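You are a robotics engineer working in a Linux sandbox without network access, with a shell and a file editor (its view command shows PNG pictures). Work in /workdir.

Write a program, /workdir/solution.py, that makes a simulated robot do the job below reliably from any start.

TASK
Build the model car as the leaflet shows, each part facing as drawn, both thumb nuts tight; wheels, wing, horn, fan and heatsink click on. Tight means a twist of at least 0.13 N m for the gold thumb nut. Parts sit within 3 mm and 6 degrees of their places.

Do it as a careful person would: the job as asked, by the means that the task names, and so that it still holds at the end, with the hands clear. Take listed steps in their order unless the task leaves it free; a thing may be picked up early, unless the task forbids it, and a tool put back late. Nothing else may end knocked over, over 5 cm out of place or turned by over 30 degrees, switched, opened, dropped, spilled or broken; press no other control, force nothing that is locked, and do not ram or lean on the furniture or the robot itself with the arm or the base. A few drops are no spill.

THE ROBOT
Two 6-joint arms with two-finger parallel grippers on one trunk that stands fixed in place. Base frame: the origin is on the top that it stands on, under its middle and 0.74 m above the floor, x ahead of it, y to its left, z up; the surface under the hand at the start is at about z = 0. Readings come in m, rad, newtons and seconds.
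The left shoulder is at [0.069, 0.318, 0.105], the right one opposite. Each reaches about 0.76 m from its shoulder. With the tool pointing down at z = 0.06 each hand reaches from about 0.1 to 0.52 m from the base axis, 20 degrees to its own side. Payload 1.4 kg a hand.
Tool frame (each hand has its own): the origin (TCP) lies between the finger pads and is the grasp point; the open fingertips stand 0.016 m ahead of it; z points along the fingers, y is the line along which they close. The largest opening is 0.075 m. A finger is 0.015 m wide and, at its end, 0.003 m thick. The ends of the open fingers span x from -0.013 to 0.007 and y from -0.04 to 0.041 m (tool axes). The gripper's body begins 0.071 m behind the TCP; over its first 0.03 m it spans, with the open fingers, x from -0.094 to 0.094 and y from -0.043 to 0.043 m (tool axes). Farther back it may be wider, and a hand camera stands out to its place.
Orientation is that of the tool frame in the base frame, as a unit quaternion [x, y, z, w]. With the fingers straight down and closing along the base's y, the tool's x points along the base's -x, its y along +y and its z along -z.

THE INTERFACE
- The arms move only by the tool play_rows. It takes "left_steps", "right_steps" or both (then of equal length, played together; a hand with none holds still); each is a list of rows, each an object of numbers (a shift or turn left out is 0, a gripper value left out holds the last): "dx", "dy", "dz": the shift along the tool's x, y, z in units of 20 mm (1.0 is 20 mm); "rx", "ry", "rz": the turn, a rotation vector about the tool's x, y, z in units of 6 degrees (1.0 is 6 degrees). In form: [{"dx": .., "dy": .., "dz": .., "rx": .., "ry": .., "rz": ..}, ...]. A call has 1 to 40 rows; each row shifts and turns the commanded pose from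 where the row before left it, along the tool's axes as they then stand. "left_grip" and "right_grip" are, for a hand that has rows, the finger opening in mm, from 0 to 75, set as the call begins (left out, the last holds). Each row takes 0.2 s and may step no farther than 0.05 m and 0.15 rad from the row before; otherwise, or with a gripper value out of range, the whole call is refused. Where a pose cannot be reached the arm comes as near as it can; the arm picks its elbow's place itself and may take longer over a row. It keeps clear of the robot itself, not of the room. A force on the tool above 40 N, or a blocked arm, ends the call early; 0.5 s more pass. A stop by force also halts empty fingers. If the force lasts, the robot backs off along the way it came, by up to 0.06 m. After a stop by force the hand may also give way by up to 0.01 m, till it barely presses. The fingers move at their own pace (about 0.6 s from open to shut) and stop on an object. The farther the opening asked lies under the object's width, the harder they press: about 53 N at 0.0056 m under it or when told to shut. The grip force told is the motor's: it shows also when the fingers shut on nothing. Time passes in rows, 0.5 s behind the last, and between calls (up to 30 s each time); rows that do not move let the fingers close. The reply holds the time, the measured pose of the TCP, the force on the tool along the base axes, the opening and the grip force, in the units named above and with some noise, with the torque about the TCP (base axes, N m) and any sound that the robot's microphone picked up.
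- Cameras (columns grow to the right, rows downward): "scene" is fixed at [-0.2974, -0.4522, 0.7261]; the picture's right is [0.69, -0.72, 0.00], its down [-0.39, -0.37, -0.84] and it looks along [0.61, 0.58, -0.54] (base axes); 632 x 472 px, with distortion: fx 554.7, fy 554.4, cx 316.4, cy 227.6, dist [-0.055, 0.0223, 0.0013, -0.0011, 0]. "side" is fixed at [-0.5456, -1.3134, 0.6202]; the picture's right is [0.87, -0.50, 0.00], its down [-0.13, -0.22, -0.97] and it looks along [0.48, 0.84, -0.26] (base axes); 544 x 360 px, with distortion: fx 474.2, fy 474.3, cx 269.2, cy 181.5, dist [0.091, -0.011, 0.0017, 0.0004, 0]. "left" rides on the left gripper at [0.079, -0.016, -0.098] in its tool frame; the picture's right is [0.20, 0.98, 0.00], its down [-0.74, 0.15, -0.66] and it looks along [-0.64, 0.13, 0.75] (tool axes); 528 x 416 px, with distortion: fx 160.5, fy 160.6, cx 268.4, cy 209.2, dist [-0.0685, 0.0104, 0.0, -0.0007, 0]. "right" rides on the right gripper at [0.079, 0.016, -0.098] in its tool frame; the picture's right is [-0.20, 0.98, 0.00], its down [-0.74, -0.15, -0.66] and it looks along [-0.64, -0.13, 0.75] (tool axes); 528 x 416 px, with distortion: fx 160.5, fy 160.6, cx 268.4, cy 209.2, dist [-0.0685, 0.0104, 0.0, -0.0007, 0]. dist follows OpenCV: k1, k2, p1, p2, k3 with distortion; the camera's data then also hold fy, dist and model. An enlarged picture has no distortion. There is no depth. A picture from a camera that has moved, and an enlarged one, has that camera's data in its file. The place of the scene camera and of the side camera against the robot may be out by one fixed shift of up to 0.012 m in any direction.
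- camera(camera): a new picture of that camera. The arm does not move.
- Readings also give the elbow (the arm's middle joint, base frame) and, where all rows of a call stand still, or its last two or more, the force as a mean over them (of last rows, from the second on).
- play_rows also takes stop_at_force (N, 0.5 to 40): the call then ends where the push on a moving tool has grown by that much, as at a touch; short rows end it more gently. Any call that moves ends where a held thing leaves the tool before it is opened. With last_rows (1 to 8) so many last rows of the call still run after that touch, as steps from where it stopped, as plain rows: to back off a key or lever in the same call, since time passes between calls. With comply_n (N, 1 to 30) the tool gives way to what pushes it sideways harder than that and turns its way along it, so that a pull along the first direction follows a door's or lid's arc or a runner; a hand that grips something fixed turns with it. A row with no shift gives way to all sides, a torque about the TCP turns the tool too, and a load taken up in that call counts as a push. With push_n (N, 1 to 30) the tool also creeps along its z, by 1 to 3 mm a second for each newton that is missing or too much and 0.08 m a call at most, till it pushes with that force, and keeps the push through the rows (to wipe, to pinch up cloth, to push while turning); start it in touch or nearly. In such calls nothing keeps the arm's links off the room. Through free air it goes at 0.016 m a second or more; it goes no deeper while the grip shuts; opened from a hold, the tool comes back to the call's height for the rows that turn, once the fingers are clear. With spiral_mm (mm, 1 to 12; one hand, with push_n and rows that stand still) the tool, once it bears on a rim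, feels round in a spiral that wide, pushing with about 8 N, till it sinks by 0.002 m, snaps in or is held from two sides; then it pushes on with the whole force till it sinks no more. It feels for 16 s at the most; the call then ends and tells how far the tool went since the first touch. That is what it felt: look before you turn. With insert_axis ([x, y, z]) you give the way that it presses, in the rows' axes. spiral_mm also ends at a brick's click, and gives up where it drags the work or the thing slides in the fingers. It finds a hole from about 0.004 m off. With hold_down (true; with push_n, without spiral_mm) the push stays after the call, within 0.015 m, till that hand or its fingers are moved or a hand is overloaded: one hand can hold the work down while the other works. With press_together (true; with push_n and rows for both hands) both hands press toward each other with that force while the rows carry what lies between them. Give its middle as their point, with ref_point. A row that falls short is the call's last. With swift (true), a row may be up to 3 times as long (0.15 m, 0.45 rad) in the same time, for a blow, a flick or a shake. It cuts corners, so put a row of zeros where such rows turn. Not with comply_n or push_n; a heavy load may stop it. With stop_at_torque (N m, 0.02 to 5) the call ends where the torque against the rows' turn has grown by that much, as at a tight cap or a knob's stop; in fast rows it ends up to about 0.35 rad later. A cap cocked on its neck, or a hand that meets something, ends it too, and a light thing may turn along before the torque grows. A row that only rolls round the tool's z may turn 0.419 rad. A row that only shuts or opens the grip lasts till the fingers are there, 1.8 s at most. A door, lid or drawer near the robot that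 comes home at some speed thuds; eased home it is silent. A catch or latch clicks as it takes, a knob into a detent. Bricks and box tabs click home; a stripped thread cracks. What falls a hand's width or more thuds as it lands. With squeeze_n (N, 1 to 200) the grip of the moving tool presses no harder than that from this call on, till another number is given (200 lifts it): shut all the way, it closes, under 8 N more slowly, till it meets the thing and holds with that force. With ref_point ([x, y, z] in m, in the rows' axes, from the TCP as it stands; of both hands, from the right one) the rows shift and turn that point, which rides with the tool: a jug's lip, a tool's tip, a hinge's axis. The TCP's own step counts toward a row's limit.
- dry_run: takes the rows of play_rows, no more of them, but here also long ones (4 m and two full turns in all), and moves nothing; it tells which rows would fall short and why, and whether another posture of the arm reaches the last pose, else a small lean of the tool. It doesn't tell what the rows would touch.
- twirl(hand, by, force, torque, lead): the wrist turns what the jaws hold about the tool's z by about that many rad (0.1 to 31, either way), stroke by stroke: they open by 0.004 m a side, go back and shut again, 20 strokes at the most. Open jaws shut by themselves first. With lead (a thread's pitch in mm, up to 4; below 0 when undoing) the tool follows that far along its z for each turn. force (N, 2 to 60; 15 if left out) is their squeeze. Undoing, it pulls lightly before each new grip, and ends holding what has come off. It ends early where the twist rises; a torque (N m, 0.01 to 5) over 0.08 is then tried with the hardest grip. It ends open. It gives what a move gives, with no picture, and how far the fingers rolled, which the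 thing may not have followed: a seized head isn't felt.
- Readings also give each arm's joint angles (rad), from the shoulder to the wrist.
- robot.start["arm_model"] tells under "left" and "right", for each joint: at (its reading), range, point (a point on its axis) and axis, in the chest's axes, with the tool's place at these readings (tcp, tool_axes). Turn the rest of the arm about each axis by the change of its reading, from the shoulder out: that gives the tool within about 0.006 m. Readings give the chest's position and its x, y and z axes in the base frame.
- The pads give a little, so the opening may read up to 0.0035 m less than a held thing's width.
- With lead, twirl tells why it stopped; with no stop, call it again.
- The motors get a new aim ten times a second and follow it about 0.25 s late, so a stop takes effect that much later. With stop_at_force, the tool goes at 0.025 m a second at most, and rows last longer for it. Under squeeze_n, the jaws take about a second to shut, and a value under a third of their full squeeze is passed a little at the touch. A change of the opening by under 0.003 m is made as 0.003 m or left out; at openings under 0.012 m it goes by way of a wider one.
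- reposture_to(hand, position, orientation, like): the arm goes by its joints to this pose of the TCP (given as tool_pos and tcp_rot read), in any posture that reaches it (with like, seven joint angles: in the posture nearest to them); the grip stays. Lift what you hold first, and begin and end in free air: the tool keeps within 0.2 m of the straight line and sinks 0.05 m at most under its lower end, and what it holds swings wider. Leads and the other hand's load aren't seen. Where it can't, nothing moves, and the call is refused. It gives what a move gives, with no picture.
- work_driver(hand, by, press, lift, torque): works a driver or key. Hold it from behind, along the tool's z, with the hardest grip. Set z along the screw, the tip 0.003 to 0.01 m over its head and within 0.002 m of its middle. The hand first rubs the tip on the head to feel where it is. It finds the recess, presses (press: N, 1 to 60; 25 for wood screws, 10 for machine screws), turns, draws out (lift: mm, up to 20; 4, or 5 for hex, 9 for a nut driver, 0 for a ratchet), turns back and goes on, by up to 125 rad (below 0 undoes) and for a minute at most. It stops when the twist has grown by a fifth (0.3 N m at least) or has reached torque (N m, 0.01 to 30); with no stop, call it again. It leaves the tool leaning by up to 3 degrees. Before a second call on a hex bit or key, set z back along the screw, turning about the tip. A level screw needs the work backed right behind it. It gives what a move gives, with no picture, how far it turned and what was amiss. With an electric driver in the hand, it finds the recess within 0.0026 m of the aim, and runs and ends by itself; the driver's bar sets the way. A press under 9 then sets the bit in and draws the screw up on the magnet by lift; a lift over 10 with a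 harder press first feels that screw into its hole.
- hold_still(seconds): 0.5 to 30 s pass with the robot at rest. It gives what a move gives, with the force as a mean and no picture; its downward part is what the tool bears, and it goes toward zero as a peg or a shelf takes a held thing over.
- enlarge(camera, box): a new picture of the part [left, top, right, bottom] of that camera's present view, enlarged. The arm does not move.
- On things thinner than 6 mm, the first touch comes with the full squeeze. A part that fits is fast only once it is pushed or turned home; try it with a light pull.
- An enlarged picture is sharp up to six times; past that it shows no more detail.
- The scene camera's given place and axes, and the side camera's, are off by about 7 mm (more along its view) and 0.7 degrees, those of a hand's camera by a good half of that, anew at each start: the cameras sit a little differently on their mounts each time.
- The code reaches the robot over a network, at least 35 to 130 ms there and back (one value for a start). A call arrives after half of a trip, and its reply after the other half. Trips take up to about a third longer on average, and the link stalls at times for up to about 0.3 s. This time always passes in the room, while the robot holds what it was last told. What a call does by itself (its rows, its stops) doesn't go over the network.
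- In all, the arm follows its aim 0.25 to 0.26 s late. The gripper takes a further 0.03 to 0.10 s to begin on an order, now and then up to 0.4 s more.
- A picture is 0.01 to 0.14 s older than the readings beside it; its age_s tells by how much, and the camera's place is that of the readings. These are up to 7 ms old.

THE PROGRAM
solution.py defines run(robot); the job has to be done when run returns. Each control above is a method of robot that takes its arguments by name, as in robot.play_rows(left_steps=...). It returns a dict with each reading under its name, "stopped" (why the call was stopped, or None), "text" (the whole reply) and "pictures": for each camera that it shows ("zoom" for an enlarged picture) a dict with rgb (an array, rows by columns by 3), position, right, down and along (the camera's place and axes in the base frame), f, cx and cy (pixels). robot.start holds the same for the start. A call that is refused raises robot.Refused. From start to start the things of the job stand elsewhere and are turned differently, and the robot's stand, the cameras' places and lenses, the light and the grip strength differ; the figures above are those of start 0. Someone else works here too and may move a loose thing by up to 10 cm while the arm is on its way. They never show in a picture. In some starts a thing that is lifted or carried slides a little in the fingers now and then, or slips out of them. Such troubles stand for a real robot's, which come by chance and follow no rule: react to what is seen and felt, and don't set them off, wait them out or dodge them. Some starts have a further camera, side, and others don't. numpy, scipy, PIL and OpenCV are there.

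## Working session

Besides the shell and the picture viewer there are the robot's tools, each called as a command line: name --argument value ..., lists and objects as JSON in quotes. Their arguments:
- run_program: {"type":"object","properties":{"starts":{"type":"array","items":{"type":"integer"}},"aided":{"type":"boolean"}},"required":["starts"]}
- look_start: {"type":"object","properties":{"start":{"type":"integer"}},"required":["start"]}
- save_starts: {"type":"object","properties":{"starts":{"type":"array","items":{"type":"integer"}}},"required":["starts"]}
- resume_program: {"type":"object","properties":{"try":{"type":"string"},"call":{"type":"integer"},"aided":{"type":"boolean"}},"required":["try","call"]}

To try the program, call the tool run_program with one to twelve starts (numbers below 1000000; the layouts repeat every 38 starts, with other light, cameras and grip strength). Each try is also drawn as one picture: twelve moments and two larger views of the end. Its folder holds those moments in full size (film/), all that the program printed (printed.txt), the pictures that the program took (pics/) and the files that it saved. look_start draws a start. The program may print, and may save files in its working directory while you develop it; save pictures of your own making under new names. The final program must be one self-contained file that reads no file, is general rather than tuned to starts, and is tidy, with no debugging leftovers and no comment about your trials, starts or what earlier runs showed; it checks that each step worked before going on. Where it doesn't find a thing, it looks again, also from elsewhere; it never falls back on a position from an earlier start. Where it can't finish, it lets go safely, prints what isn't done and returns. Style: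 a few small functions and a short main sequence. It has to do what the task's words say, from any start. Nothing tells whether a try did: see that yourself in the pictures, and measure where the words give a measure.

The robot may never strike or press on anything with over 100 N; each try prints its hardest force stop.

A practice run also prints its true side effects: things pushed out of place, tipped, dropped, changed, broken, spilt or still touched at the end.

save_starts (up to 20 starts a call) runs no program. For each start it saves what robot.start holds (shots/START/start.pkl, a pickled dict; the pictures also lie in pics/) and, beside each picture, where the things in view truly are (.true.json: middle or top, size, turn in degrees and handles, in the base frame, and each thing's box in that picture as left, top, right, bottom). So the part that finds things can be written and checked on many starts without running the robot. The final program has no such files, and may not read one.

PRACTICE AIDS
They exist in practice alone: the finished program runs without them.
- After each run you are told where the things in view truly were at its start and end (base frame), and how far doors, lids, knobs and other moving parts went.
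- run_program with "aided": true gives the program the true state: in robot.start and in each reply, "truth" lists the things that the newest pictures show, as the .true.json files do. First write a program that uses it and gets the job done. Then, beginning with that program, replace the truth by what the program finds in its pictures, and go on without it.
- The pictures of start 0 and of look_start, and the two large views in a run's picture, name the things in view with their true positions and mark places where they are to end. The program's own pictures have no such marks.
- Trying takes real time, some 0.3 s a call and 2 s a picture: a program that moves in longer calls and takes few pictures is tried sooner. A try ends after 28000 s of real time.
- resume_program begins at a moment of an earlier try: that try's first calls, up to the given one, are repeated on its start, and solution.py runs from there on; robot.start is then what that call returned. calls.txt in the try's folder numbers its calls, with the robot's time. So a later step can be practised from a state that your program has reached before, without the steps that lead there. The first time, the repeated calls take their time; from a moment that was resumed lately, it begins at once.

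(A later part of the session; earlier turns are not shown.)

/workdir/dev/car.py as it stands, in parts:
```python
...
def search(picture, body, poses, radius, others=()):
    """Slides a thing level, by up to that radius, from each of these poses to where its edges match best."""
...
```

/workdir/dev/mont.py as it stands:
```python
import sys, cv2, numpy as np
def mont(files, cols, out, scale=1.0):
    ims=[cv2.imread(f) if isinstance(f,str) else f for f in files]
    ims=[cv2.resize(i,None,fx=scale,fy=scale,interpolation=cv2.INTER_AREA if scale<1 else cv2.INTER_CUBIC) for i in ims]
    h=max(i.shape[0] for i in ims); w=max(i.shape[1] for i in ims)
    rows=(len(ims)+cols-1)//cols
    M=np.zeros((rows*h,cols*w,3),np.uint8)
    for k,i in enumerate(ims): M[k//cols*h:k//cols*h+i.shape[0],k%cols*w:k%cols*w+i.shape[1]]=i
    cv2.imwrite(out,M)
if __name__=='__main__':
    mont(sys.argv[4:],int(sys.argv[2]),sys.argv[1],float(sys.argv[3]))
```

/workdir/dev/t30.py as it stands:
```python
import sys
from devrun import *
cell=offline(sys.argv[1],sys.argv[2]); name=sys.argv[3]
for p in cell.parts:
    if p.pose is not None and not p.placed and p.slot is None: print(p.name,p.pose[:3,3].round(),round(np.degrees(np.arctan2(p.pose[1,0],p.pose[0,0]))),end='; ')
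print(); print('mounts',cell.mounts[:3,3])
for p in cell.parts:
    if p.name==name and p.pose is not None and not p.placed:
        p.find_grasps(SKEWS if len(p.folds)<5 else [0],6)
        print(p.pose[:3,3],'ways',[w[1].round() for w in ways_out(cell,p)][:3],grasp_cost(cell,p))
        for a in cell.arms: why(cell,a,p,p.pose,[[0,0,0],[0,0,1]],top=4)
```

```bash
cd /workdir/dev; export OMP_NUM_THREADS=1; N=22 W=160 ./at 046_start140 150 206 | grep -v "bore\|in hand"; python3 t30.py 046_start140 "0205_hard" "horn" | cut -c1-500; echo; N=22 W=160 ./at 046_start142 130 200 | grep -v "bore\|in hand"; grep "CMP servo" ../runs/046_start142/log.txt; python3 t30.py 046_start142 "survey" "servo" | cut -c1-500;  python3 t30.py 046_start144 "survey" "heatsink" | cut -c1-500; cat t25.py; cat t8.py | head -40
```

```text
[163] dislodge speed controller 8.54 inf
[163] plan speed controller left total 12.59 [75.47 -469.8 ] way [0. 0. 38.] width 40.0 tilt 42.0 skew 15.0 cost 10.06
[170] look speed controller [0.38 0.37 0.34] [0.34 1.89 -0.5 -0.21 -0.47 -0.52] at [93.91 442.49 -0.5 -0.23 -0.46 -4.44]
[177] look speed controller [0.29 0.34 0.26] [0.09 -0.06 0.14 0.14 0.02 -0.01] at [94. 442.43 -0.36 -0.09 -0.44 -4.45]
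[193] gripped 33.3 of 40.0 opening 64.0 [0.17 -0.04 -0.62]
[194] askew 0.57 [-0.25 -0.4 0.14 0.06 0.75 15.85] 15.0
[202] crept 3 {} moved [0.55 -0.99 -2.9 ] F [-2.6, 4.6, 2.2]
[205] dislodge horn inf inf
[205] TROUBLE no grasp takes the horn to its seat
[205] plan servo left total 2.17 seat way [0. 0. 38.] width 20.0 tilt 0.0 skew 0.0 cost 2.17
servo [-253.  256.    0.] 13; receiver [-179.  127.    0.] -178; speed controller [  75. -470.    0.] -89; motor [-133. -393.    0.] -73; battery [-122. -171.    0.] 1; fan [ 15. 235.   0.] 38; horn [  28. -143.    0.] 76; heatsink [ -53. -445.   -1.] 18; bumper [-86. 197.  -1.] -42; thumb nut [91. 77.  0.] 9; thumb nut [-300.  125.    0.] 4; wing [ -39. -281.    0.] 72; 
mounts [-292.41 -329.78    0.  ]
[  28.49 -142.8     0.  ] ways [array([46., 39.,  2.]), array([56., 21.,  2.]), array([ 30., -52.,   2.])] inf
left reachable at 0: 726 all way: 726 of 1326
  room -4.4 tilt 6.0 step 1 ball 32 finger CHASSIS [-11.   8. 122.  51.   7. -87.] own 3.8
  room -4.8 tilt 6.0 step 1 ball 34 finger CHASSIS [ -11.    5.  127.   49.    7. -102.] own 3.8
  room -5.4 tilt 30.0 step 1 ball 31 finger CHASSIS [-16.  -6. 137.  26.  21.  38.] own 2.8
  room -5.8 tilt 12.0 step 0 ball 32 finger CHASSIS [ -8.  14. 116.  55.  12. -69.] own 3.7
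right reachable at 0: 204 all way: 204 of 1326
  room -8.0 tilt 24.0 step 1 ball 47 finger CHASSIS [62. 55. 47. 53. -2.  1.] own 3.8
  room -9.8 tilt 24.0 step 1 ball 47 finger CHASSIS [62. 55. 49. 51. -2.  1.] own 3.7
  room -9.9 tilt 24.0 step 0 ball 47 finger CHASSIS [62. 55. 48. 52. -2.  1.] own 3.7
  room -10.8 tilt 24.0 step 1 ball 49 finger CHASSIS [ 59.  64.  31.  68. -19. -44.] own 3.4

[133] PUSHED? 0.0 [0. 0. 0. 0. 0. 0.]
[136] rake 0 [0.77 0.3 -0.3 0.19 -0.13 -0.26]
[139] rake 1 [0.38 -1.04 -0.01 -0.2 -0.44 -0.26]
[141] rake 2 [0.11 0.79 -1.33 0.03 0.08 0.32]
[149] crept 3 {} moved [-0.34 0.43 -3.48] F [1.1, 0.3, 2.9]
[156] plan servo left total 7.77 [-103.27 -211.71] way [0. 0. 38.] width 40.0 tilt 36.0 skew 0.0 cost 5.24
[162] look servo [0.14 0.14 0.05] [0.05 0.26 -0.58 0.19 1.11 0.68] at [-211.83 77.39 -0.58 -0.75 1.02 92.87]
[162] TROUBLE the servo is not where it was
[167] plan servo left total 8.16 [-241.21 -388.14] way [0. 0. 38.] width 40.0 tilt 36.0 skew 0.0 cost 5.44
[173] look servo [0.11 0.08 0.08] [-0.92 0.42 -0.62 0.17 0.89 0.05] at [-211.68 77.51 -0.62 -0.59 0.82 92.77]
[173] TROUBLE the servo is not where it was
[115 t155 c54] CMP servo [ 0.35 -0.55  0.31] 0.92
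servo [-212.   77.    0.] 92; receiver [-112.  372.   -0.] 49; speed controller [-117.  162.   -0.] 47; motor [-265. -307.    1.] -97; battery [-197.  -90.    0.] 6; fan [-148.  453.    0.] -24; horn [-25. 141.  -2.] 149; heatsink [-99. -95.  -0.] 113; bumper [-13. 419.  -1.] -137; thumb nut [-77. 280.   0.] -1; thumb nut [-81.  99.   0.] 5; wing [-104. -385.    0.] 167; 
mounts [-385.91 -223.16    0.  ]
[-211.57   77.35    0.32] ways [array([ 0.,  0., 38.])] 3.0904000965208347
left reachable at 0: 1434 all way: 1430 of 2652
  room 15.3 tilt 12.0 step 0 ball 1 finger TABLE [ 22. -12. 140.  62.   5. -26.] own 2.4
  room 15.3 tilt 12.0 step 0 ball 1 finger TABLE [ 22. -12. 140.  62.   5. -26.] own 2.9
  room 15.0 tilt 18.0 step 0 ball 1 finger TABLE [ 24.  -5. 137.  63.   7. -23.] own 2.4
  room 15.0 tilt 18.0 step 0 ball 1 finger TABLE [ 24.  -5. 137.  63.   7. -23.] own 2.9
right reachable at 0: 165 all way: 165 of 2652
  room -10.7 tilt 48.0 step 0 ball 50 finger other [ 71.  64.  35.  48. -36. -40.] own 2.8
  room -12.9 tilt 48.0 step 1 ball 50 finger other [ 71.  65.  34.  47. -35. -40.] own 2.8
  room -13.0 tilt 48.0 step 0 ball 50 finger other [ 71.  65.  34.  47. -35. -40.] own 2.8
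  room -16.0 tilt 48.0 step 0 ball 50 finger other [ 73.  53.  56.  29. -25. -25.] own 3.3
servo [275. 227.  -3.] -42; receiver [-41. 247.   1.] -20; speed controller [-121.  175.    0.] 8; motor [-164. -139.    3.] -166; battery [-291.  -33.    2.] 47; fan [-246.   46.    1.] 85; horn [-200.  -61.    0.] -107; heatsink [  62. -152.   -0.] 69; bumper [ 62. 433.  -1.] -178; thumb nut [-122.  399.   -0.] 4; thumb nut [ -53. -127.    1.] 1; wing [-106. -309.    2.] 153; 
mounts [-390.71   68.28    0.  ]
[  61.96 -151.87   -0.36] ways [array([15., 26.,  2.]), array([31., 26.,  2.]), array([  7., -39.,   2.])] inf
left reachable at 0: 137 all way: 135 of 2652
  room -7.7 tilt 48.0 step 0 ball 72 [  83.    -15.86 -103.  ] thumb nut [-58.  69.  29.  39. -26. -29.] own 3.8
  room -8.5 tilt 48.0 step 0 ball 72 [  83.    -15.86 -103.  ] thumb nut [-58.  69.  30.  39. -26. -29.] own 3.4
  room -10.8 tilt 48.0 step 0 ball 72 [  83.    -15.86 -103.  ] thumb nut [-58.  70.  29.  39. -26. -29.] own 3.8
  room -11.2 tilt 54.0 step 0 ball 72 [  83.    -15.86 -103.  ] TABLE [-59.  60.  50.  22. -30. -27.] own 3.8
right reachable at 0: 1092 all way: 1090 of 2652
  room 7.9 tilt 0.0 step 0 ball 0 finger TABLE [ 9. 42. 71. 68. -1. 13.] own 2.7
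  room 5.4 tilt 6.0 step 0 ball 32 finger CHASSIS [10. 35. 80. 59.  1. 14.] own 2.8
  room 4.9 tilt 0.0 step 0 ball 0 finger TABLE [ 9. 42. 72. 67. -1. 13.] own 3.6
  room 4.6 tilt 0.0 step 0 ball 33 finger CHASSIS [ 8. 41. 73. 67. -1. 27.] own 3.4
# whole-plan simulation with ideal execution
from t10 import *
import time
def fake_move(cell,p,aside):
    s,e=plan(cell,p,aside); out.append(f'{p.name[:4]}>'+('' if e.seated else 'T')+(f'k{abs(s.skew)*57.3:.0f}' if s.skew else '')+(f'w{norm(s.way[1][:2]):.0f}' if len(s.way)>2 else '')); p.pose=e.pose
    if e.seated:
        p.fitted=p.placed=True; p.pose=p.seat
        if len(s.way)==2: out.pop()
def fake_drag(cell,p,push,*a): out.append(f'{p.name[:4]}:drag'); p.next=shift(*push)@p.pose
def fake_rake(cell,p,push,*a): out.append(f'{p.name[:4]}:rake'); p.next=shift(*push)@p.pose
def fake_survey(cell,w,near=None):
    for p in w:
        if hasattr(p,'next'): p.pose=p.next
        else: p.fitted=True; out.append(p.name[:4]+'?'); raise Trouble('')
car.move=fake_move; car.drag=fake_drag; car.rake=fake_rake; car.survey=fake_survey; car.recover=lambda c:None
car.print=lambda t:str(t) and out.append('!!'+str(t).replace('no grasp takes the ','').replace(' to its seat',''))
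car.checkpoint=lambda *a:None
for k in (map(int,sys.argv[1:]) if len(sys.argv)>3 or ':' not in sys.argv[1] else range(*map(int,sys.argv[1].split(':')))):
    t=time.time(); out=[]; cell=world(k); cell.strap=cell.parts[9]; cell.busy=cell.arms[0]
    for p in cell.parts:
        if not install(cell,p): out.append('FAIL_'+p.name); p.pose=p.seat; p.fitted=p.placed=True
    print(k,round(time.time()-t),*out,flush=True)
from mock import *
car.DEVS['save']=False
def world(k):
    m=Mock(k); cell=Cell(m); cell.mounts=m.world
    for a in cell.arms: a.base=m.world@a.foot
    cell.parts=truth(k); cell.strap=cell.parts[9]; return cell
if __name__=='__main__':
  for k in map(int,sys.argv[1:]):
    cell=world(k); print('== layout',k)
    for p in cell.parts[:13]:
        if p.pose is not None:
            try:
                for _ in range(3):
                    s,e,g=plan(cell,p); p.pose=e.pose
                    if e.pose is p.seat: break
            except Trouble as t: print('TROUBLE',t)
        p.pose=p.seat
```

```bash
cd /workdir; d=runs/046_start142;  python3 dev/mont.py /tmp/a.png 4 0.6 $(ls $d/v*look_servo*.jpg | head -2; ls $d/v*_servo_0.[2-9]*.jpg | head -2; ls runs/046_start144/v*look_wheel*.jpg | sed -n '5,6p'; ls runs/046_start144/v*hand_wheel*.jpg | sed -n '9p;$p'); N=60 W=160 dev/at 046_start144 1455 1690 | grep -v "bore\|in hand";  N=60 W=160 dev/at 046_start144 1180 1230 | grep -v "bore\|in hand" | head -12
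```

```text
[1465] gripped 24.3 of 25.0 opening 49.0 [-0.27 -0.01 -2.18]
[1467] slid? 0.33 0.77 [4.59 -0.05 15.57 -0.66 9.82 -0.91]
[1467] TROUBLE the wheel sits badly in the fingers
[1469] crept 3 {} moved [0.07 0. -0.8 ] F [1.6, 0.4, 3.0]
[1472] plan wheel right total 8.43 seat way [0. 0. 38.] width 25.0 tilt 90.0 skew 0.0 cost 8.43
[1478] look wheel [0.79 0.79] [6.45 3.72 2.94 -0.99 -1.03 1.4 ] at [58.14 -287.62 32.72 -62.93 -73.71 65.59]
[1483] look wheel [0.73 0.72] [-1.4 -1.38 -0.49 -0.13 -0.04 -0.33] at [58.68 -289.16 33.92 -62.76 -73.98 65.3 ]
[1492] gripped 26.1 of 25.0 opening 49.0 [12.94 -2.28 2.5 ]
[1494] slid? 0.16 0.34 [-21.64 0.91 19.78 -0.03 -41.16 0.93]
[1494] slid? 0.16 0.64 [0.35 -0.42 13.42 1.97 -30.17 12.52]
[1494] TROUBLE the wheel sits badly in the fingers
[1496] crept 3 {} moved [0.23 0.01 -6.68] F [2.3, -1.8, 1.9]
[1499] plan wheel right total 10.79 seat way [0. 0. 38.] width 25.0 tilt 90.0 skew 0.0 cost 10.79
[1505] look wheel [0.4 0.4] [5.91 3.22 -0.69 1.41 2.08 0.03] at [65.29 -284.9 32.89 82.15 -64.22 -92.26]
[1509] look wheel [0.38 0.24] [-1.03 -0.22 0.77 0.28 1.24 -0.62] at [64.69 -283.76 33.1 83.62 -63.44 -91.49]
[1510] ease [-1.71 -1.18 -3.62]
[1522] gripped 24.3 of 25.0 opening 49.0 [1.33 -0.58 1.54]
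[1524] slid? 0.56 0.89 [10.92 -0.24 2.92 0.84 11.39 -0.41]
[1524] TROUBLE the wheel sits badly in the fingers
[1526] crept 3 {} moved [0.96 0.18 -2.38] F [0.2, -1.8, 3.9]
[1530] plan wheel right total 11.52 seat way [0. 0. 38.] width 25.0 tilt 90.0 skew 0.0 cost 11.52
[1535] look wheel [0.79 0.78] [-0.63 -1.3 -0.82 0.27 -0.17 2.84] at [65.85 -292.73 34.16 -10.69 -90.29 -1.56]
[1541] look wheel [0.77 0.77] [-0.26 0.61 0.67 0.1 -0.11 0.13] at [65.27 -292.07 33.83 -10.72 -90.39 -1.37]
[1544] gripped 24.3 of 25.0 opening 49.0 [-0.92 -0.88 0.2 ]
[1562] aligned [-1.13 -0.77 17.39 -0.08 0.18 0.15]
[1565] entering [0.53 -0.22 13.72 0.21 0.1 0.05]
[1569] pushed [-1.19 0.89 1.45 0.95 -1.26 0. ]
[1573] INSPECT wheel [0.82 0.85 0.82 0.84] 0.82 [-1.92 0.32 1.23 -0.68 -0.54 0.02]
[1573] pinch right 638 0.5 [0.17 0.1 -0.98] [57.73 34.68 70.77 64.31 3.77 -33.85]
[1587] at [-0.09 0.09 -0.32]
[1589] NOTE right None ['heard: snap'] F [-0.4, -0.6, -0.9]
[1589] pinched 41.4 [2.79 1.06 0.49] 50.9
[1593] FITTED wheel
[1593] plan wheel right total 7.8 seat way [0. 0. 38.] width 25.0 tilt 90.0 skew 0.0 cost 7.8
[1598] look wheel [0.77 0.77] [-1.3 0.76 -5.47 0.35 -0.27 1.7 ] at [67.97 -359.6 32.55 -12.81 -89.52 13.42]
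[1603] look wheel [0.77 0.77] [-0.15 0.58 0.4 0.1 0.16 1.6 ] at [67.57 -359.1 32.23 -14. -89.22 14.73]
[1610] gripped 24.3 of 25.0 opening 49.0 [-0.48 0.42 -1.15]
[1625] aligned [-0.38 0.11 16.52 -0.04 0.03 -0.02]
[1627] entering [0.09 0.3 13.41 0.16 0.02 -0.07]
[1631] pushed [-0.47 0.77 2.44 -0.17 -0.97 -0.22]
[1635] INSPECT wheel [0.8 0.82 0.79 0.84] 0.82 [-0.67 0.6 1.63 0.25 -0.41 0.31]
[1635] pinch right 262 0.94 [0.22 -0.05 -0.97] [30.63 -3.5 122.86 51.99 8.32 -62.94]
[1646] at [-0.41 0.24 -1.25]
[1648] NOTE right None ['heard: snap'] F [0.0, 0.5, -0.3]
[1648] pinched 42.3 [3.53 1.04 -0.24] 51.0
[1652] FITTED wheel
[1652] plan wheel right total 9.48 seat way [0. 0. 38.] width 25.0 tilt 90.0 skew 0.0 cost 9.48
[1181] INSPECT thumb nut [0.6 0.57 0.59] 0.67 [0.42 0.51 1.48 -0.25 0.29 -1.01]
[1183] stroke 11 False [0.05] 20.7
[1189] INSPECT thumb nut [0.63 0.62 0.61] 0.67 [-0.02 0.33 0.64 0.23 0. -1.3 ]
[1191] NOTE right stopped in row 27 (right hand): the held thing left the tool F [-1.0, -1.3, -0.8]
[1191] stroke 12 False [-0.04] 0.0
[1197] INSPECT thumb nut [0.58 0.56 0.57] 0.63 [-0.05 0.4 0.74 0.42 0.54 -0.95]
[1204] stroke 13 True [0.35 0.24 0.16 0.11 0.32 0.45] 20.4
[1209] FITTED thumb nut
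[1209] plan wing right total 7.95 seat way [0. 0. 38.] width 2.2 tilt 0.0 skew 0.0 cost 7.95
[1214] look wing [0.72 0.72 0.7 ] [-1.69 -4.02 0.57 -0.39 0.49 -0.53] at [-102.51 -306.62 0.57 -0.78 -0.36 152.04]
[1217] look wing [0.71 0.71 0.67] [-0.24 0.87 0.29 -0.21 0.15 -0.27] at [-102.71 -307.5 0.86 -1.04 -0.6 151.77]
[1223] gripped 1.5 of 2.2 opening 26.2 [1.6 0.3 0.44]
```

View /tmp/a.png

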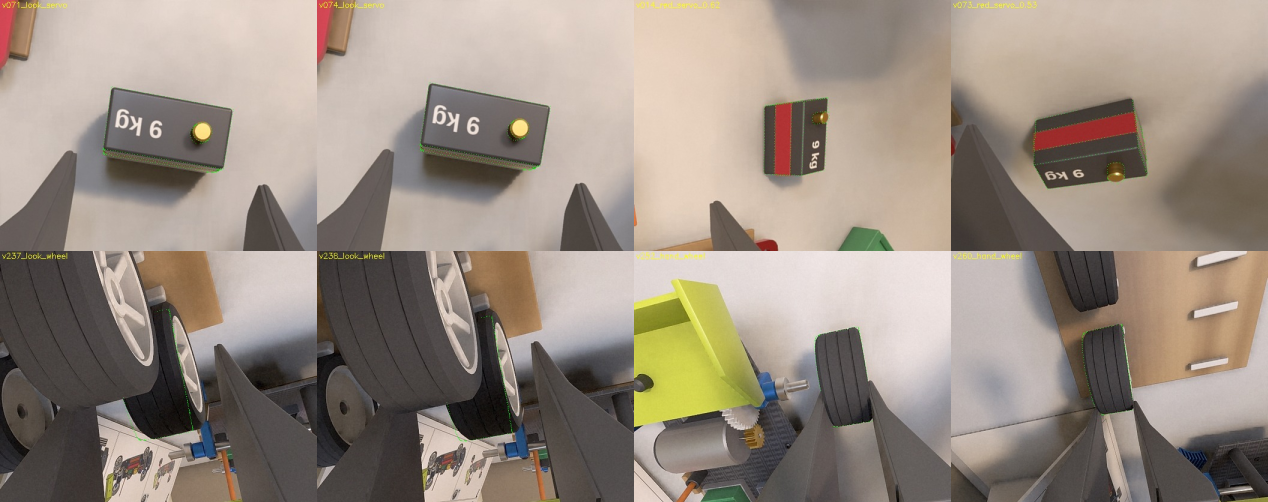

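```bash
cd /workdir; N=60 W=160 dev/at 046_start144 1440 1467 | tail -6; N=60 W=160 dev/at 046_start144 1652 1682 ; for r in runs/046*; do awk -v r=${r: -3} '/plan /{p=$5" "$6} /slid\?/{if($6>0.45 && $6>$5+0.15) print r,p,$1,$5,$6,$7,$8,$9,$10,$11,$12}' $r/log.txt; done | sed 's/\[ /[/' | cut -c1-90; d=runs/046_start144; python3 dev/mont.py /tmp/a.png 4 0.6 $(ls $d/v*wheel*.jpg | grep "look\|hand" | sed -n '1,6p;9p;$p')
```

```text
[1450] look wheel [0.81 0.81] [-1.84 -0.59 -2.19 0.14 0.08 -1.25] at [64.69 -289.7 32.56 47.82 -80.54 -47.55]
[1453] look wheel [0.79 0.79] [0.41 0.04 0.29 -0.01 0.19 -1.93] at [64.4 -290.05 32.79 49.34 -79.75 -48.93]
[1465] gripped 24.3 of 25.0 opening 49.0 [-0.27 -0.01 -2.18]
[1467] slid? 0.33 0.77 [4.59 -0.05 15.57 -0.66 9.82 -0.91]
[1467] in hand 0.77 [4.59 -0.05 15.57 -0.66 9.82 -0.91]
[1467] TROUBLE the wheel sits badly in the fingers
[1652] FITTED wheel
[1652] plan wheel right total 9.48 seat way [0. 0. 38.] width 25.0 tilt 90.0 skew 0.0 cost 9.48
[1658] look wheel [0.78 0.79] [1. -0.79 1.67 -0.12 0.03 0.12] at [119.17 -290.24 32.98 58.1 75.63 58.28]
[1662] look wheel [0.73 0.73] [-0.12 -0.09 -0.14 0.09 0.07 0.11] at [119.03 -290.38 32.93 58.22 75.7 58.36]
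[1670] ease [0.53 1.13 4.07]
[1673] gripped 24.3 of 25.0 opening 49.0 [-0.41 0.31 -0.45]
[1675] slid? 0.53 0.82 [2.19 -0.37 22.48 -0.73 -35.37 0.5 ]
[1675] in hand 0.82 [2.19 -0.37 22.48 -0.73 -35.37 0.5 ]
[1675] TROUBLE the wheel sits badly in the fingers
[1677] crept 3 {} moved [0.14 -0.49 -2.27] F [3.1, -0.1, 4.2]
[1680] TROUBLE no grasp takes the wheel to its seat
[1680] TROUBLE no grasp takes the wheel to its seat
[1680] TROUBLE no grasp takes the wheel to its seat
[1680] GIVEUP wheel
[1682] END 18 bad 2 ['wheel']
134 wing right [2222 0.33 0.49 [0.41 -0.35 1.41 0.29 17.16
136 bumper left [628 0.38 0.54 [-11.51 -0.81 12.27 -1.03 0.28 -1.42]
138 heatsink right [509 0.49 0.65 [-7.42 0.6 14.63 -1.04 24.09 0.93]
138 speed controller [621 0.4 0.7 [0.07 0.08 0.17 -0.13 0.04
138 wheel right [1543 0.45 0.72 [-6.62 -0.02 8.42 0.1 -29.82
139 speed controller [348 0.42 0.6 [-3.7 -0.21 -1.77 0.05 19.06 0.17]
139 speed controller [372 0.5 0.67 [-5.2 0.01 -2.37 -0.34 -0.45 0.37]
139 speed controller [397 0.51 0.69 [0. -2.08 -8.97 0.46 -2.43
139 speed controller [455 0.34 0.56 [-2.46 2.05 4.73 -0.06 -3.79 -0.08]
139 speed controller [472 0.44 0.63 [-4.22 0.06 0.22 0.05 21.59 0.16]
139 speed controller [515 0.43 0.62 [2.84 -0.1 -3.33 0.22 -19.25
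139 speed controller [540 0.45 0.61 [-4.21 -0.26 -2.71 -0.14 12.26 0.39]
140 fan left [451 0.33 0.56 [-8.27 0.12 17.45 -3.67 -21.31
140 fan left [454 0.2 0.49 [0.67 -0.13 -18.12 0.81 21.24
140 fan left [463 0.34 0.5 [-3.07 0.07 7.06 -0.04 -8.65 -0.03]
140 fan left [466 0.26 0.51 [2.33 -0.17 -8.15 0.42 8.77
144 motor right [386 0.41 0.57 [-4.04 0.03 0.63 -0.09 10.63 0.03]
144 motor right [403 0.46 0.63 [6.53 0.09 0.33 0.44 -16.9
144 wheel right [1467 0.33 0.77 [4.59 -0.05 15.57 -0.66 9.82
144 wheel right [1494 0.16 0.64 [0.35 -0.42 13.42 1.97 -30.17
144 wheel right [1524 0.56 0.89 [10.92 -0.24 2.92 0.84 11.39 -0.41]
144 wheel right [1675 0.53 0.82 [2.19 -0.37 22.48 -0.73 -35.37
```

View /tmp/a.png

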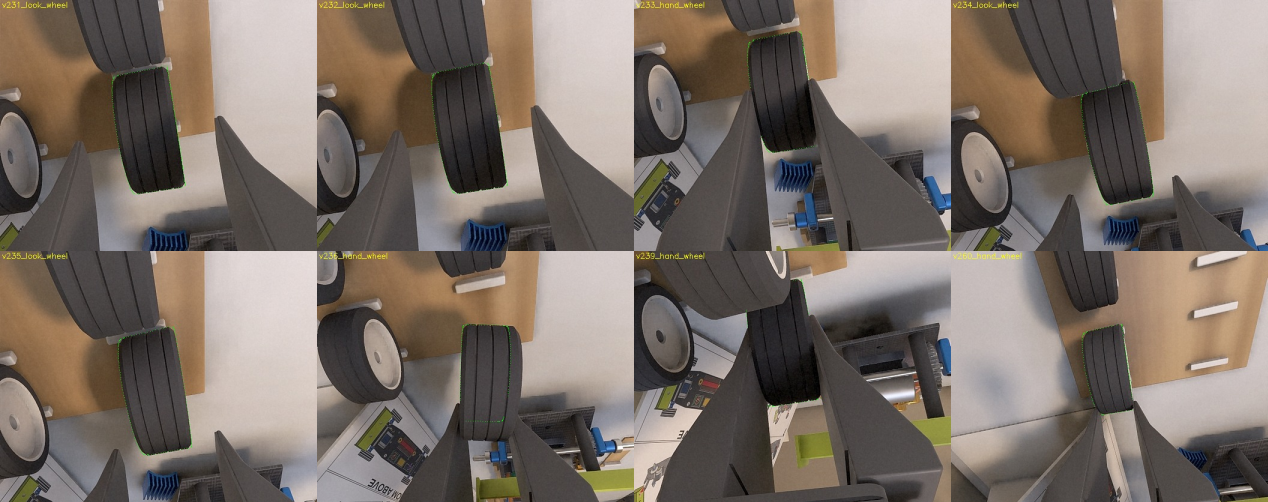

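```bash
cd /workdir; N=34 W=130 dev/at 046_start139 335 470 | grep -v "bore"; echo; N=12 W=130 dev/at 046_start140 440 470 | grep -v "bore"; d=runs/046_start139; python3 dev/mont.py /tmp/a.png 4 0.6 $(ls $d/v*hand_speed*.jpg | sed -n '1,2p;4p;6p';  ls runs/046_start140/v*hand_fan*.jpg | tail -5 | head -4)
```

```text
[340] aligned [-0.66 -0.2 10.38 0.05 0.26 -0.14]
[344] entering [0.01 -0.42 5. 0.03 0.21 -0.14]
[348] slid? 0.42 0.6 [-3.7 -0.21 -1.77 0.05 19.06 0.17]
[348] in hand 0.6 [-3.7 -0.21 -1.77 0.05 19.06 0.17]
[348] pushed [-6.68 0.01 3.43 -0.07 19.41 -0.1 ]
[352] slid? 0.42 0.53 [3.04 0.16 2.78 0.12 -18.79 -0.17]
[352] in hand 0.42 [3.01 -0.02 3.69 0.23 -3.2 0.06]
[359] slid? 0.44 0.58 [1.11 0.24 -1.41 -0.23 -15.82 -0.01]
[359] in hand 0.44 [0.09 0.14 -0.33 -0.12 -1.21 0.28]
[372] slid? 0.5 0.67 [-5.2 0.01 -2.37 -0.34 -0.45 0.37]
[372] in hand 0.67 [-5.2 0.01 -2.37 -0.34 -0.45 0.37]
[372] felt [0.58 0.78 7.77] further -1.38 ray [0.98 0.13 -0.17]
[376] slid? 0.53 0.61 [3.82 0.08 1.86 -0.11 -10.13 -0.41]
[376] in hand 0.53 [2.15 -0.07 2.46 -0.31 -1.09 -0.57]
[381] slid? 0.47 0.54 [3.36 0.1 0.24 -0.38 -12.29 0.14]
[381] in hand 0.47 [2.06 0.05 1.53 -0.15 2.43 0.01]
[389] aligned [0.05 -0.48 10.19 -0.1 -0.17 -0.05]
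[393] entering [-1.03 -0.08 5.8 0.1 0.09 -0.1 ]
[397] slid? 0.51 0.69 [0. -2.08 -8.97 0.46 -2.43 -0.12]
[397] in hand 0.69 [0. -2.08 -8.97 0.46 -2.43 -0.12]
[397] pushed [-6.1 -2.17 8.05 -0.27 -2.84 -0.64]
[401] slid? 0.53 0.62 [0.15 1.87 4.75 0.17 -9.13 -0.08]
[401] in hand 0.53 [2.98 -0.26 -0.43 0.06 -5.15 0.02]
[406] slid? 0.42 0.52 [-2.48 2.07 5.78 0.22 -7.73 0.27]
[406] in hand 0.42 [0.36 0.09 0.64 0.04 -3.22 -0.36]
[419] slid? 0.46 0.51 [-2.75 2.01 5.08 0.07 -4.65 0.36]
[419] in hand 0.46 [-0.04 0.02 0.02 0.04 -0.46 -0.24]
[419] felt [6.41 2.72 10.94] further 9.18 ray [0.94 0.12 -0.32]
[423] slid? 0.48 0.55 [-2.54 1.93 4.47 0.45 -4.97 0.99]
[423] in hand 0.48 [-0.12 -0.05 0.1 0.1 -0.07 0.16]

[443] aligned [-0.14 -0.34 6.31 -0.06 -0.08 0.05]
[447] entering [0.36 -0.07 2. -0.09 -0.25 0.06]
[451] slid? 0.33 0.35 [0.47 -0.18 -0.64 -0.12 1.1 -0.11]
[451] slid? 0.33 0.56 [-8.27 0.12 17.45 -3.67 -21.31 -1. ]
[451] in hand 0.56 [-8.27 0.12 17.45 -3.67 -21.31 -1. ]
[451] pushed [-1.24 16.28 -15.09 21.27 3.03 0.77]
[454] slid? 0.2 0.49 [0.67 -0.13 -18.12 0.81 21.24 -0.46]
[454] in hand 0.49 [0.67 -0.13 -18.12 0.81 21.24 -0.46]
[457] slid? 0.4 0.42 [0.15 0.07 -0.26 0.21 0.03 -0.08]
[457] in hand 0.4 [0.1 0.07 -0.17 0.15 0.02 -0.06]
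```

View /tmp/a.png

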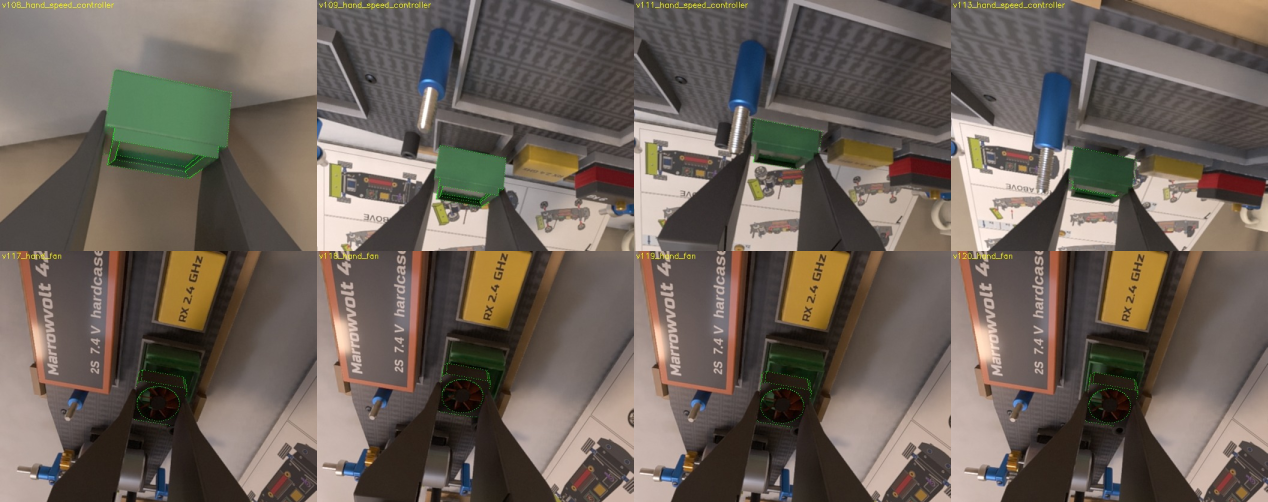

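```bash
cd /workdir/dev; cat > t32.py <<'F'
import re,glob,sys,numpy as np
def vec(s): return np.array([float(x) for x in s.split()])
def f(v): return ','.join(f'{x:.0f}' if abs(x)>9.5 else f'{x:.1f}' for x in v)
for name in sys.argv[2:]:
  for d in sorted(glob.glob(f'/workdir/runs/{sys.argv[1]}*')):
    cur=None; out=''
    for l in open(d+'/log.txt'):
        m=re.search(r'plan (.*) (left|right) total \S+ (\S+).*tilt (\S+)',l)
        if m:
            if out: print(out)
            out=''
            cur=m[1] if m[1]==name and m[3]=='seat' else None; tot=np.zeros(6)
            if cur: out=f'{d[-3:]} {l.split()[0][1:]} {name[:4]} {m[2][0]} t{float(m[4]):.0f}'
        if not cur: continue
        m=re.search(r'in hand (\S+) \[(.*)\]',l)
        if m: tot+=vec(m[2])
        m=re.search(r'felt \[(.*)\] further (\S+)',l)
        if m: out+=f' F{float(m[2]):.1f}'
        if 'aligned' in l: out+=f' |d{f(tot[[0,2]])}'
        if 'spiral' in l: out+=' sp'
        m=re.search(r'pushed \[(.*)\]',l)
        if m: out+=f' P{f(vec(m[1])[:3])}'
        m=re.search(r'INSPECT.*\[(.*)\]',l)
        if m and name!='thumb nut': out+=f' I{f(vec(m[1])[:3])}'
        if 'TROUBLE' in l: out+=' TR'
        if 'FITTED' in l: out+=' ok'
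    if out: print(out)
F
python3 t32.py 046 wheel | cut -c1-220
```

```text
134 2493 whee l t90 |d-0.5,1.3 P-0.8,-0.8,0.6 I-1.0,-0.3,1.5 ok
134 2549 whee r t90 |d0.4,-0.5 P0.2,0.6,0.3 I-0.7,1.6,1.0 ok
134 2617 whee l t90 |d0.6,1.8 P-0.6,2.7,11 P-1.6,1.4,0.8 I-1.5,1.0,-0.9 ok
134 2686 whee l t90 |d1.1,0.4 P-1.6,0.8,2.0 I-0.6,-0.3,0.7 ok
135 1392 whee r t90 |d1.0,-0.3 P-1.1,-2.1,10 P-0.6,-3.4,10 sp P0.1,-7.0,13 |d1.2,-0.3 P-0.6,-2.9,10 P0.4,-4.2,10 |d1.2,-0.4 P-0.3,-3.7,11 P0.9,-5.4,11 TR |d1.1,-0.3 P-0.1,-2.4,10 P0.2,-3.8,8.8 sp P-0.1,-6.3,13 |d1.3,-0.3
135 1583 whee r t90
136 1736 whee l t90 |d0.0,-1.9 P-0.4,-0.6,0.8 I-0.4,-0.1,0.6 ok
136 1800 whee l t90 |d0.9,-1.3 P-1.6,-0.5,13 P-0.2,-1.6,2.2 I-0.8,-0.9,1.9 ok
136 1870 whee l t90 |d-0.4,-1.1 P0.2,0.7,2.4 I0.5,1.0,1.2 ok
136 1948 whee l t90 |d-0.3,-1.9 P-1.4,0.5,1.6 I-1.1,-0.6,1.8 ok
137 1285 whee r t90 |d-0.1,-0.6 P-0.0,0.2,0.8 I0.3,1.2,1.3 ok
137 1351 whee r t90 |d-0.0,-0.0 P0.1,1.2,0.3 I-0.2,1.1,0.9 ok
137 1402 whee r t90 TR
137 1423 whee r t90 TR
137 1441 whee r t90 TR
137 1459 whee r t90 TR
137 1481 whee r t90 TR
137 1505 whee r t90 TR TR
137 1539 whee r t90 |d0.2,1.0 P-3.4,1.4,15 P-5.7,2.2,14 |d0.1,1.1 P-3.6,-1.6,14 P-0.6,-1.7,2.9 I-0.3,-0.8,2.4 I-0.4,-0.6,2.4 ok
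137 1675 whee r t90 |d-0.5,-2.2 P-0.1,-2.1,13 P0.5,-0.6,2.5 I-0.3,-1.1,1.4 I-0.1,-1.4,3.1 ok
138 1513 whee r t90 TR
138 1522 whee r t90 TR
138 1548 whee r t90 |d0.1,-0.9 P0.7,-0.5,-0.3 I-0.9,-1.0,0.6 ok
138 1614 whee r t90 |d-0.3,0.1 P0.9,2.0,-0.5 I0.2,0.9,0.5 ok
138 1670 whee r t90 TR TR TR TR
139 2025 whee r t90 |d1.4,-1.0 P-1.4,1.6,12 P-0.9,0.4,0.7 I-0.5,1.2,0.5 ok
139 2101 whee r t90 |d-0.2,0.7 P-1.6,2.9,12 P0.6,2.1,0.9 I0.1,2.1,1.7 ok
139 2167 whee l t90 |d-0.3,-0.4 P-0.4,1.9,1.6 I0.3,1.2,2.4 ok
139 2244 whee l t90 |d-0.2,-0.7 P-3.5,-1.8,15 P-3.9,-1.9,15 |d0.2,-0.6 P-2.4,-1.6,15 P-3.2,-2.1,15 sp P-3.0,1.0,6.5 I-0.3,0.8,4.7 ok
140 1164 whee l t90 |d0.8,0.2 P-0.4,-0.6,1.4 I-0.4,-0.2,0.8 ok
140 1227 whee l t90 |d0.4,-1.1 P-0.6,-0.6,1.9 I-0.7,0.1,1.9 ok
140 1290 whee l t90 |d0.2,-0.3 P-0.0,0.3,0.6 I-1.4,-0.4,0.9 ok
140 1353 whee l t90 |d0.4,-0.0 P-1.5,0.7,1.6 I-1.9,0.3,1.8 ok
141 1583 whee l t90 |d8.6,-4.6 P-0.1,0.0,11 P-0.2,0.0,11 sp P0.6,-0.3,12 |d8.6,-4.7 P-0.4,0.7,12 P-0.6,0.4,12 sp P0.8,-0.4,13 |d8.5,-4.5 P-0.9,0.1,11 P-1.2,0.3,11 sp P-0.3,-1.1,12 TR |d8.6,-4.4 P-0.5,1.5,12 P-0.4,0.5,11 
141 1774 whee l t90 |d0.3,1.5 P0.1,-1.5,1.9 I-0.0,-1.1,1.2 ok
141 1833 whee l t90 |d-0.6,-1.0 P-0.9,-1.0,1.8 I-1.1,-0.0,1.9 ok
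141 1894 whee l t90 |d1.0,-0.9 P-0.2,0.1,1.4 I-0.1,0.0,1.5
142 1567 whee r t90 |d0.3,-1.8 P-6.1,-2.1,11 |d0.5,-1.8 P-4.1,-1.3,11 |d0.6,-2.0 P-3.3,-2.5,11 TR |d0.7,-2.1 P0.7,-0.7,-0.8 I-0.7,0.4,1.1 ok
142 1714 whee r t90 |d-0.3,-0.7 P0.1,1.5,-0.3 I-0.3,1.6,0.0 ok
142 1782 whee l t90 |d0.1,0.2 P-0.7,0.8,1.4 I-0.5,0.7,1.9 ok
142 1858 whee l t90 |d1.1,-0.6 P-3.6,-2.2,13 |d1.3,-0.8 P-3.7,-3.9,13 |d1.4,-0.9 P-1.8,1.0,1.0 I-2.3,0.2,1.5 ok
143 1432 whee r t90 |d0.7,-0.9 P-5.0,-1.1,12 |d0.7,-0.9 P-4.3,-1.1,11 |d0.7,-0.9 P-5.1,-2.0,11 TR |d0.6,-0.8 P-0.7,-0.6,-0.8 I-0.6,1.3,0.7 ok
143 1589 whee r t90 |d-0.3,0.9 P0.7,1.5,0.3 I0.1,1.6,1.0 ok
143 1652 whee l t90 |d0.2,-0.4 P0.1,1.2,2.0 I-0.1,0.9,2.0 ok
143 1721 whee l t90 |d0.7,-2.4 P-1.3,-0.2,12 P-0.6,0.9,1.5 I-1.1,0.7,1.7 ok
144 1443 whee r t90 TR
144 1472 whee r t90 TR
144 1499 whee r t90 TR
144 1530 whee r t90 |d0.9,1.8 P-1.2,0.9,1.4 I-1.9,0.3,1.2 ok
144 1593 whee r t90 |d0.8,-0.5 P-0.5,0.8,2.4 I-0.7,0.6,1.6 ok
144 1652 whee r t90 TR TR TR TR
```

```bash
cd /workdir; N=16 W=130 dev/at 046_start141 1583 1625 | grep -v "bore"; echo; N=40 W=130 dev/at 046_start137 1402 1545 | grep -v "bore\|in hand"; d=runs/046_start141; python3 dev/mont.py /tmp/a.png 4 0.6 $(ls $d/v*_wheel*.jpg | grep "look\|hand" | sed -n '2,3p;5,6p';  ls runs/046_start137/v*look_wheel*.jpg | sed -n '5,6p;8p'; ls runs/046_start143/v*hand_wheel*.jpg | sed -n '4p')
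```

```text
[1583] INSPECT body post [0.78 0.77 0.78 0.78] 0.76 [-0.18 0.17 -0.5 -0.19 -0.74 -0.19]
[1583] FITTED body post
[1583] plan wheel left total 7.26 seat way [0. 0. 38.] width 25.0 tilt 90.0 skew 0.0 cost 7.26
[1588] look wheel [0.5 0.56] [-12.26 -4.51 -2.94 -0.43 -0.27 1.39] at [65.44 -303.87 31.77 -48.03 -80.95 47.64]
[1595] look wheel [0.58 0.57] [-0.08 1.01 0.32 0.11 0.04 -2.82] at [65.13 -303.46 30.84 -45.8 -81.72 45.55]
[1601] gripped 24.0 of 25.0 opening 49.0 [-0.03 0.52 -2.29]
[1603] in hand 0.68 [8.62 -0.44 -4.47 -1.05 2.05 -1.29]
[1608] in hand 0.78 [0.03 -0. -0.17 0.15 0.07 -0.15]
[1610] in hand 0.81 [-0.02 -0. -0. 0.18 0.07 -0.05]
[1619] aligned [-0.18 0.37 19.78 0.39 0.4 -0.12]
[1623] entering [-0.51 0.55 19.44 0.67 1.21 -0.22]

[1402] FITTED wheel
[1402] plan wheel right total 12.32 seat way [0. 0. 38.] width 25.0 tilt 90.0 skew 0.0 cost 12.32
[1408] look wheel [0.6 0.6] [6.87 -2.65 0.42 0.02 -0.38 -3.57] at [117.92 -284.13 31.35 66.84 70.67 66.37]
[1409] ease [0.12 -2.57 4.3 ]
[1412] ease [-0.72 -3.34 3.41]
[1415] ease [-0.9 -2.9 4.14]
[1418] look wheel [0.67 0.67] [-4.16 1.35 -0.04 -0.71 -0.38 0.38] at [117.86 -288.2 32.96 66.77 69.7 66.73]
[1422] ease [-0.42 -2.47 5.59]
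[1422] TROUBLE something is in the way of the right hand
[1423] plan wheel right total 11.25 seat way [0. 0. 38.] width 25.0 tilt 90.0 skew 0.0 cost 11.25
[1429] look wheel [0.71 0.7 ] [0.42 0.72 0.25 -0.25 -0.05 0.53] at [118.11 -287.74 33.66 66.99 69.24 67.21]
[1433] look wheel [0.69 0.69] [-1.2 -0.29 -0.36 -0.03 -0.12 1.12] at [117.74 -288.95 33.41 67.84 68.61 67.97]
[1439] ease [0.65 -3.01 5.58]
[1439] TROUBLE something is in the way of the right hand
[1441] plan wheel right total 11.08 seat way [0. 0. 38.] width 25.0 tilt 90.0 skew 0.0 cost 11.08
[1447] look wheel [0.54 0.62] [1.3 0.69 0.28 0.05 0.01 -1.11] at [118.03 -287.64 34.07 67.07 69.16 67.13]
[1449] look wheel [0.67 0.67] [-1.08 -0.63 0.28 -0.22 -0.25 0.82] at [118.3 -288.74 33.5 67.61 68.44 67.67]
[1455] ease [0. -2.31 3.42]
[1458] ease [-0.18 -3.04 5.45]
[1458] TROUBLE something is in the way of the right hand
[1459] plan wheel right total 11.0 seat way [0. 0. 38.] width 25.0 tilt 90.0 skew 0.0 cost 11.0
[1465] look wheel [0.65 0.65] [2.12 -0.33 -0.26 0.25 0.37 -5.43] at [118.09 -286.63 33.09 63.68 71.32 63.74]
[1470] look wheel [0.66 0.66] [-2.14 0.3 0.08 -0.22 -0.2 1.46] at [118.13 -288.72 33.66 64.67 70.38 64.82]
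[1476] ease [-0.83 -2.37 2.63]
[1479] ease [1.24 -3.55 8.72]
[1479] TROUBLE something is in the way of the right hand
[1481] plan wheel right total 11.09 seat way [0. 0. 38.] width 25.0 tilt 90.0 skew 0.0 cost 11.09
[1487] look wheel [0.62 0.62] [0.04 -0.12 -0.36 0.32 0.16 0.97] at [117.77 -288.68 33.53 65.55 70.3 65.5 ]
[1491] look wheel [0.65 0.65] [-0.44 0.28 0.45 -0.27 -0.24 1.33] at [118.22 -289.11 33.85 66.42 69.32 66.47]
[1501] ease [-1.08 -3.14 1.75]
[1504] ease [-0.38 -3.25 5.15]
[1504] TROUBLE something is in the way of the right hand
[1505] plan wheel right total 11.09 seat way [0. 0. 38.] width 25.0 tilt 90.0 skew 0.0 cost 11.09
[1511] look wheel [0.67 0.67] [1.39 0.27 0.31 -0.36 -0.18 1.54] at [118.54 -287.71 34.05 67.35 68.23 67.66]
[1512] ease [-1.6 2.71 -2.09]
[1515] look wheel [0.68 0.68] [-0.23 -1.15 -0.41 -0. -0.04 0.56] at [118.16 -287.97 32.9 67.77 67.93 68.05]
[1529] gripped 24.1 of 25.0 opening 49.0 [-0.28 -0.77 -0.25]
[1531] TROUBLE the right arm can't reach that far
[1531] TROUBLE the right arm can't reach that far
```

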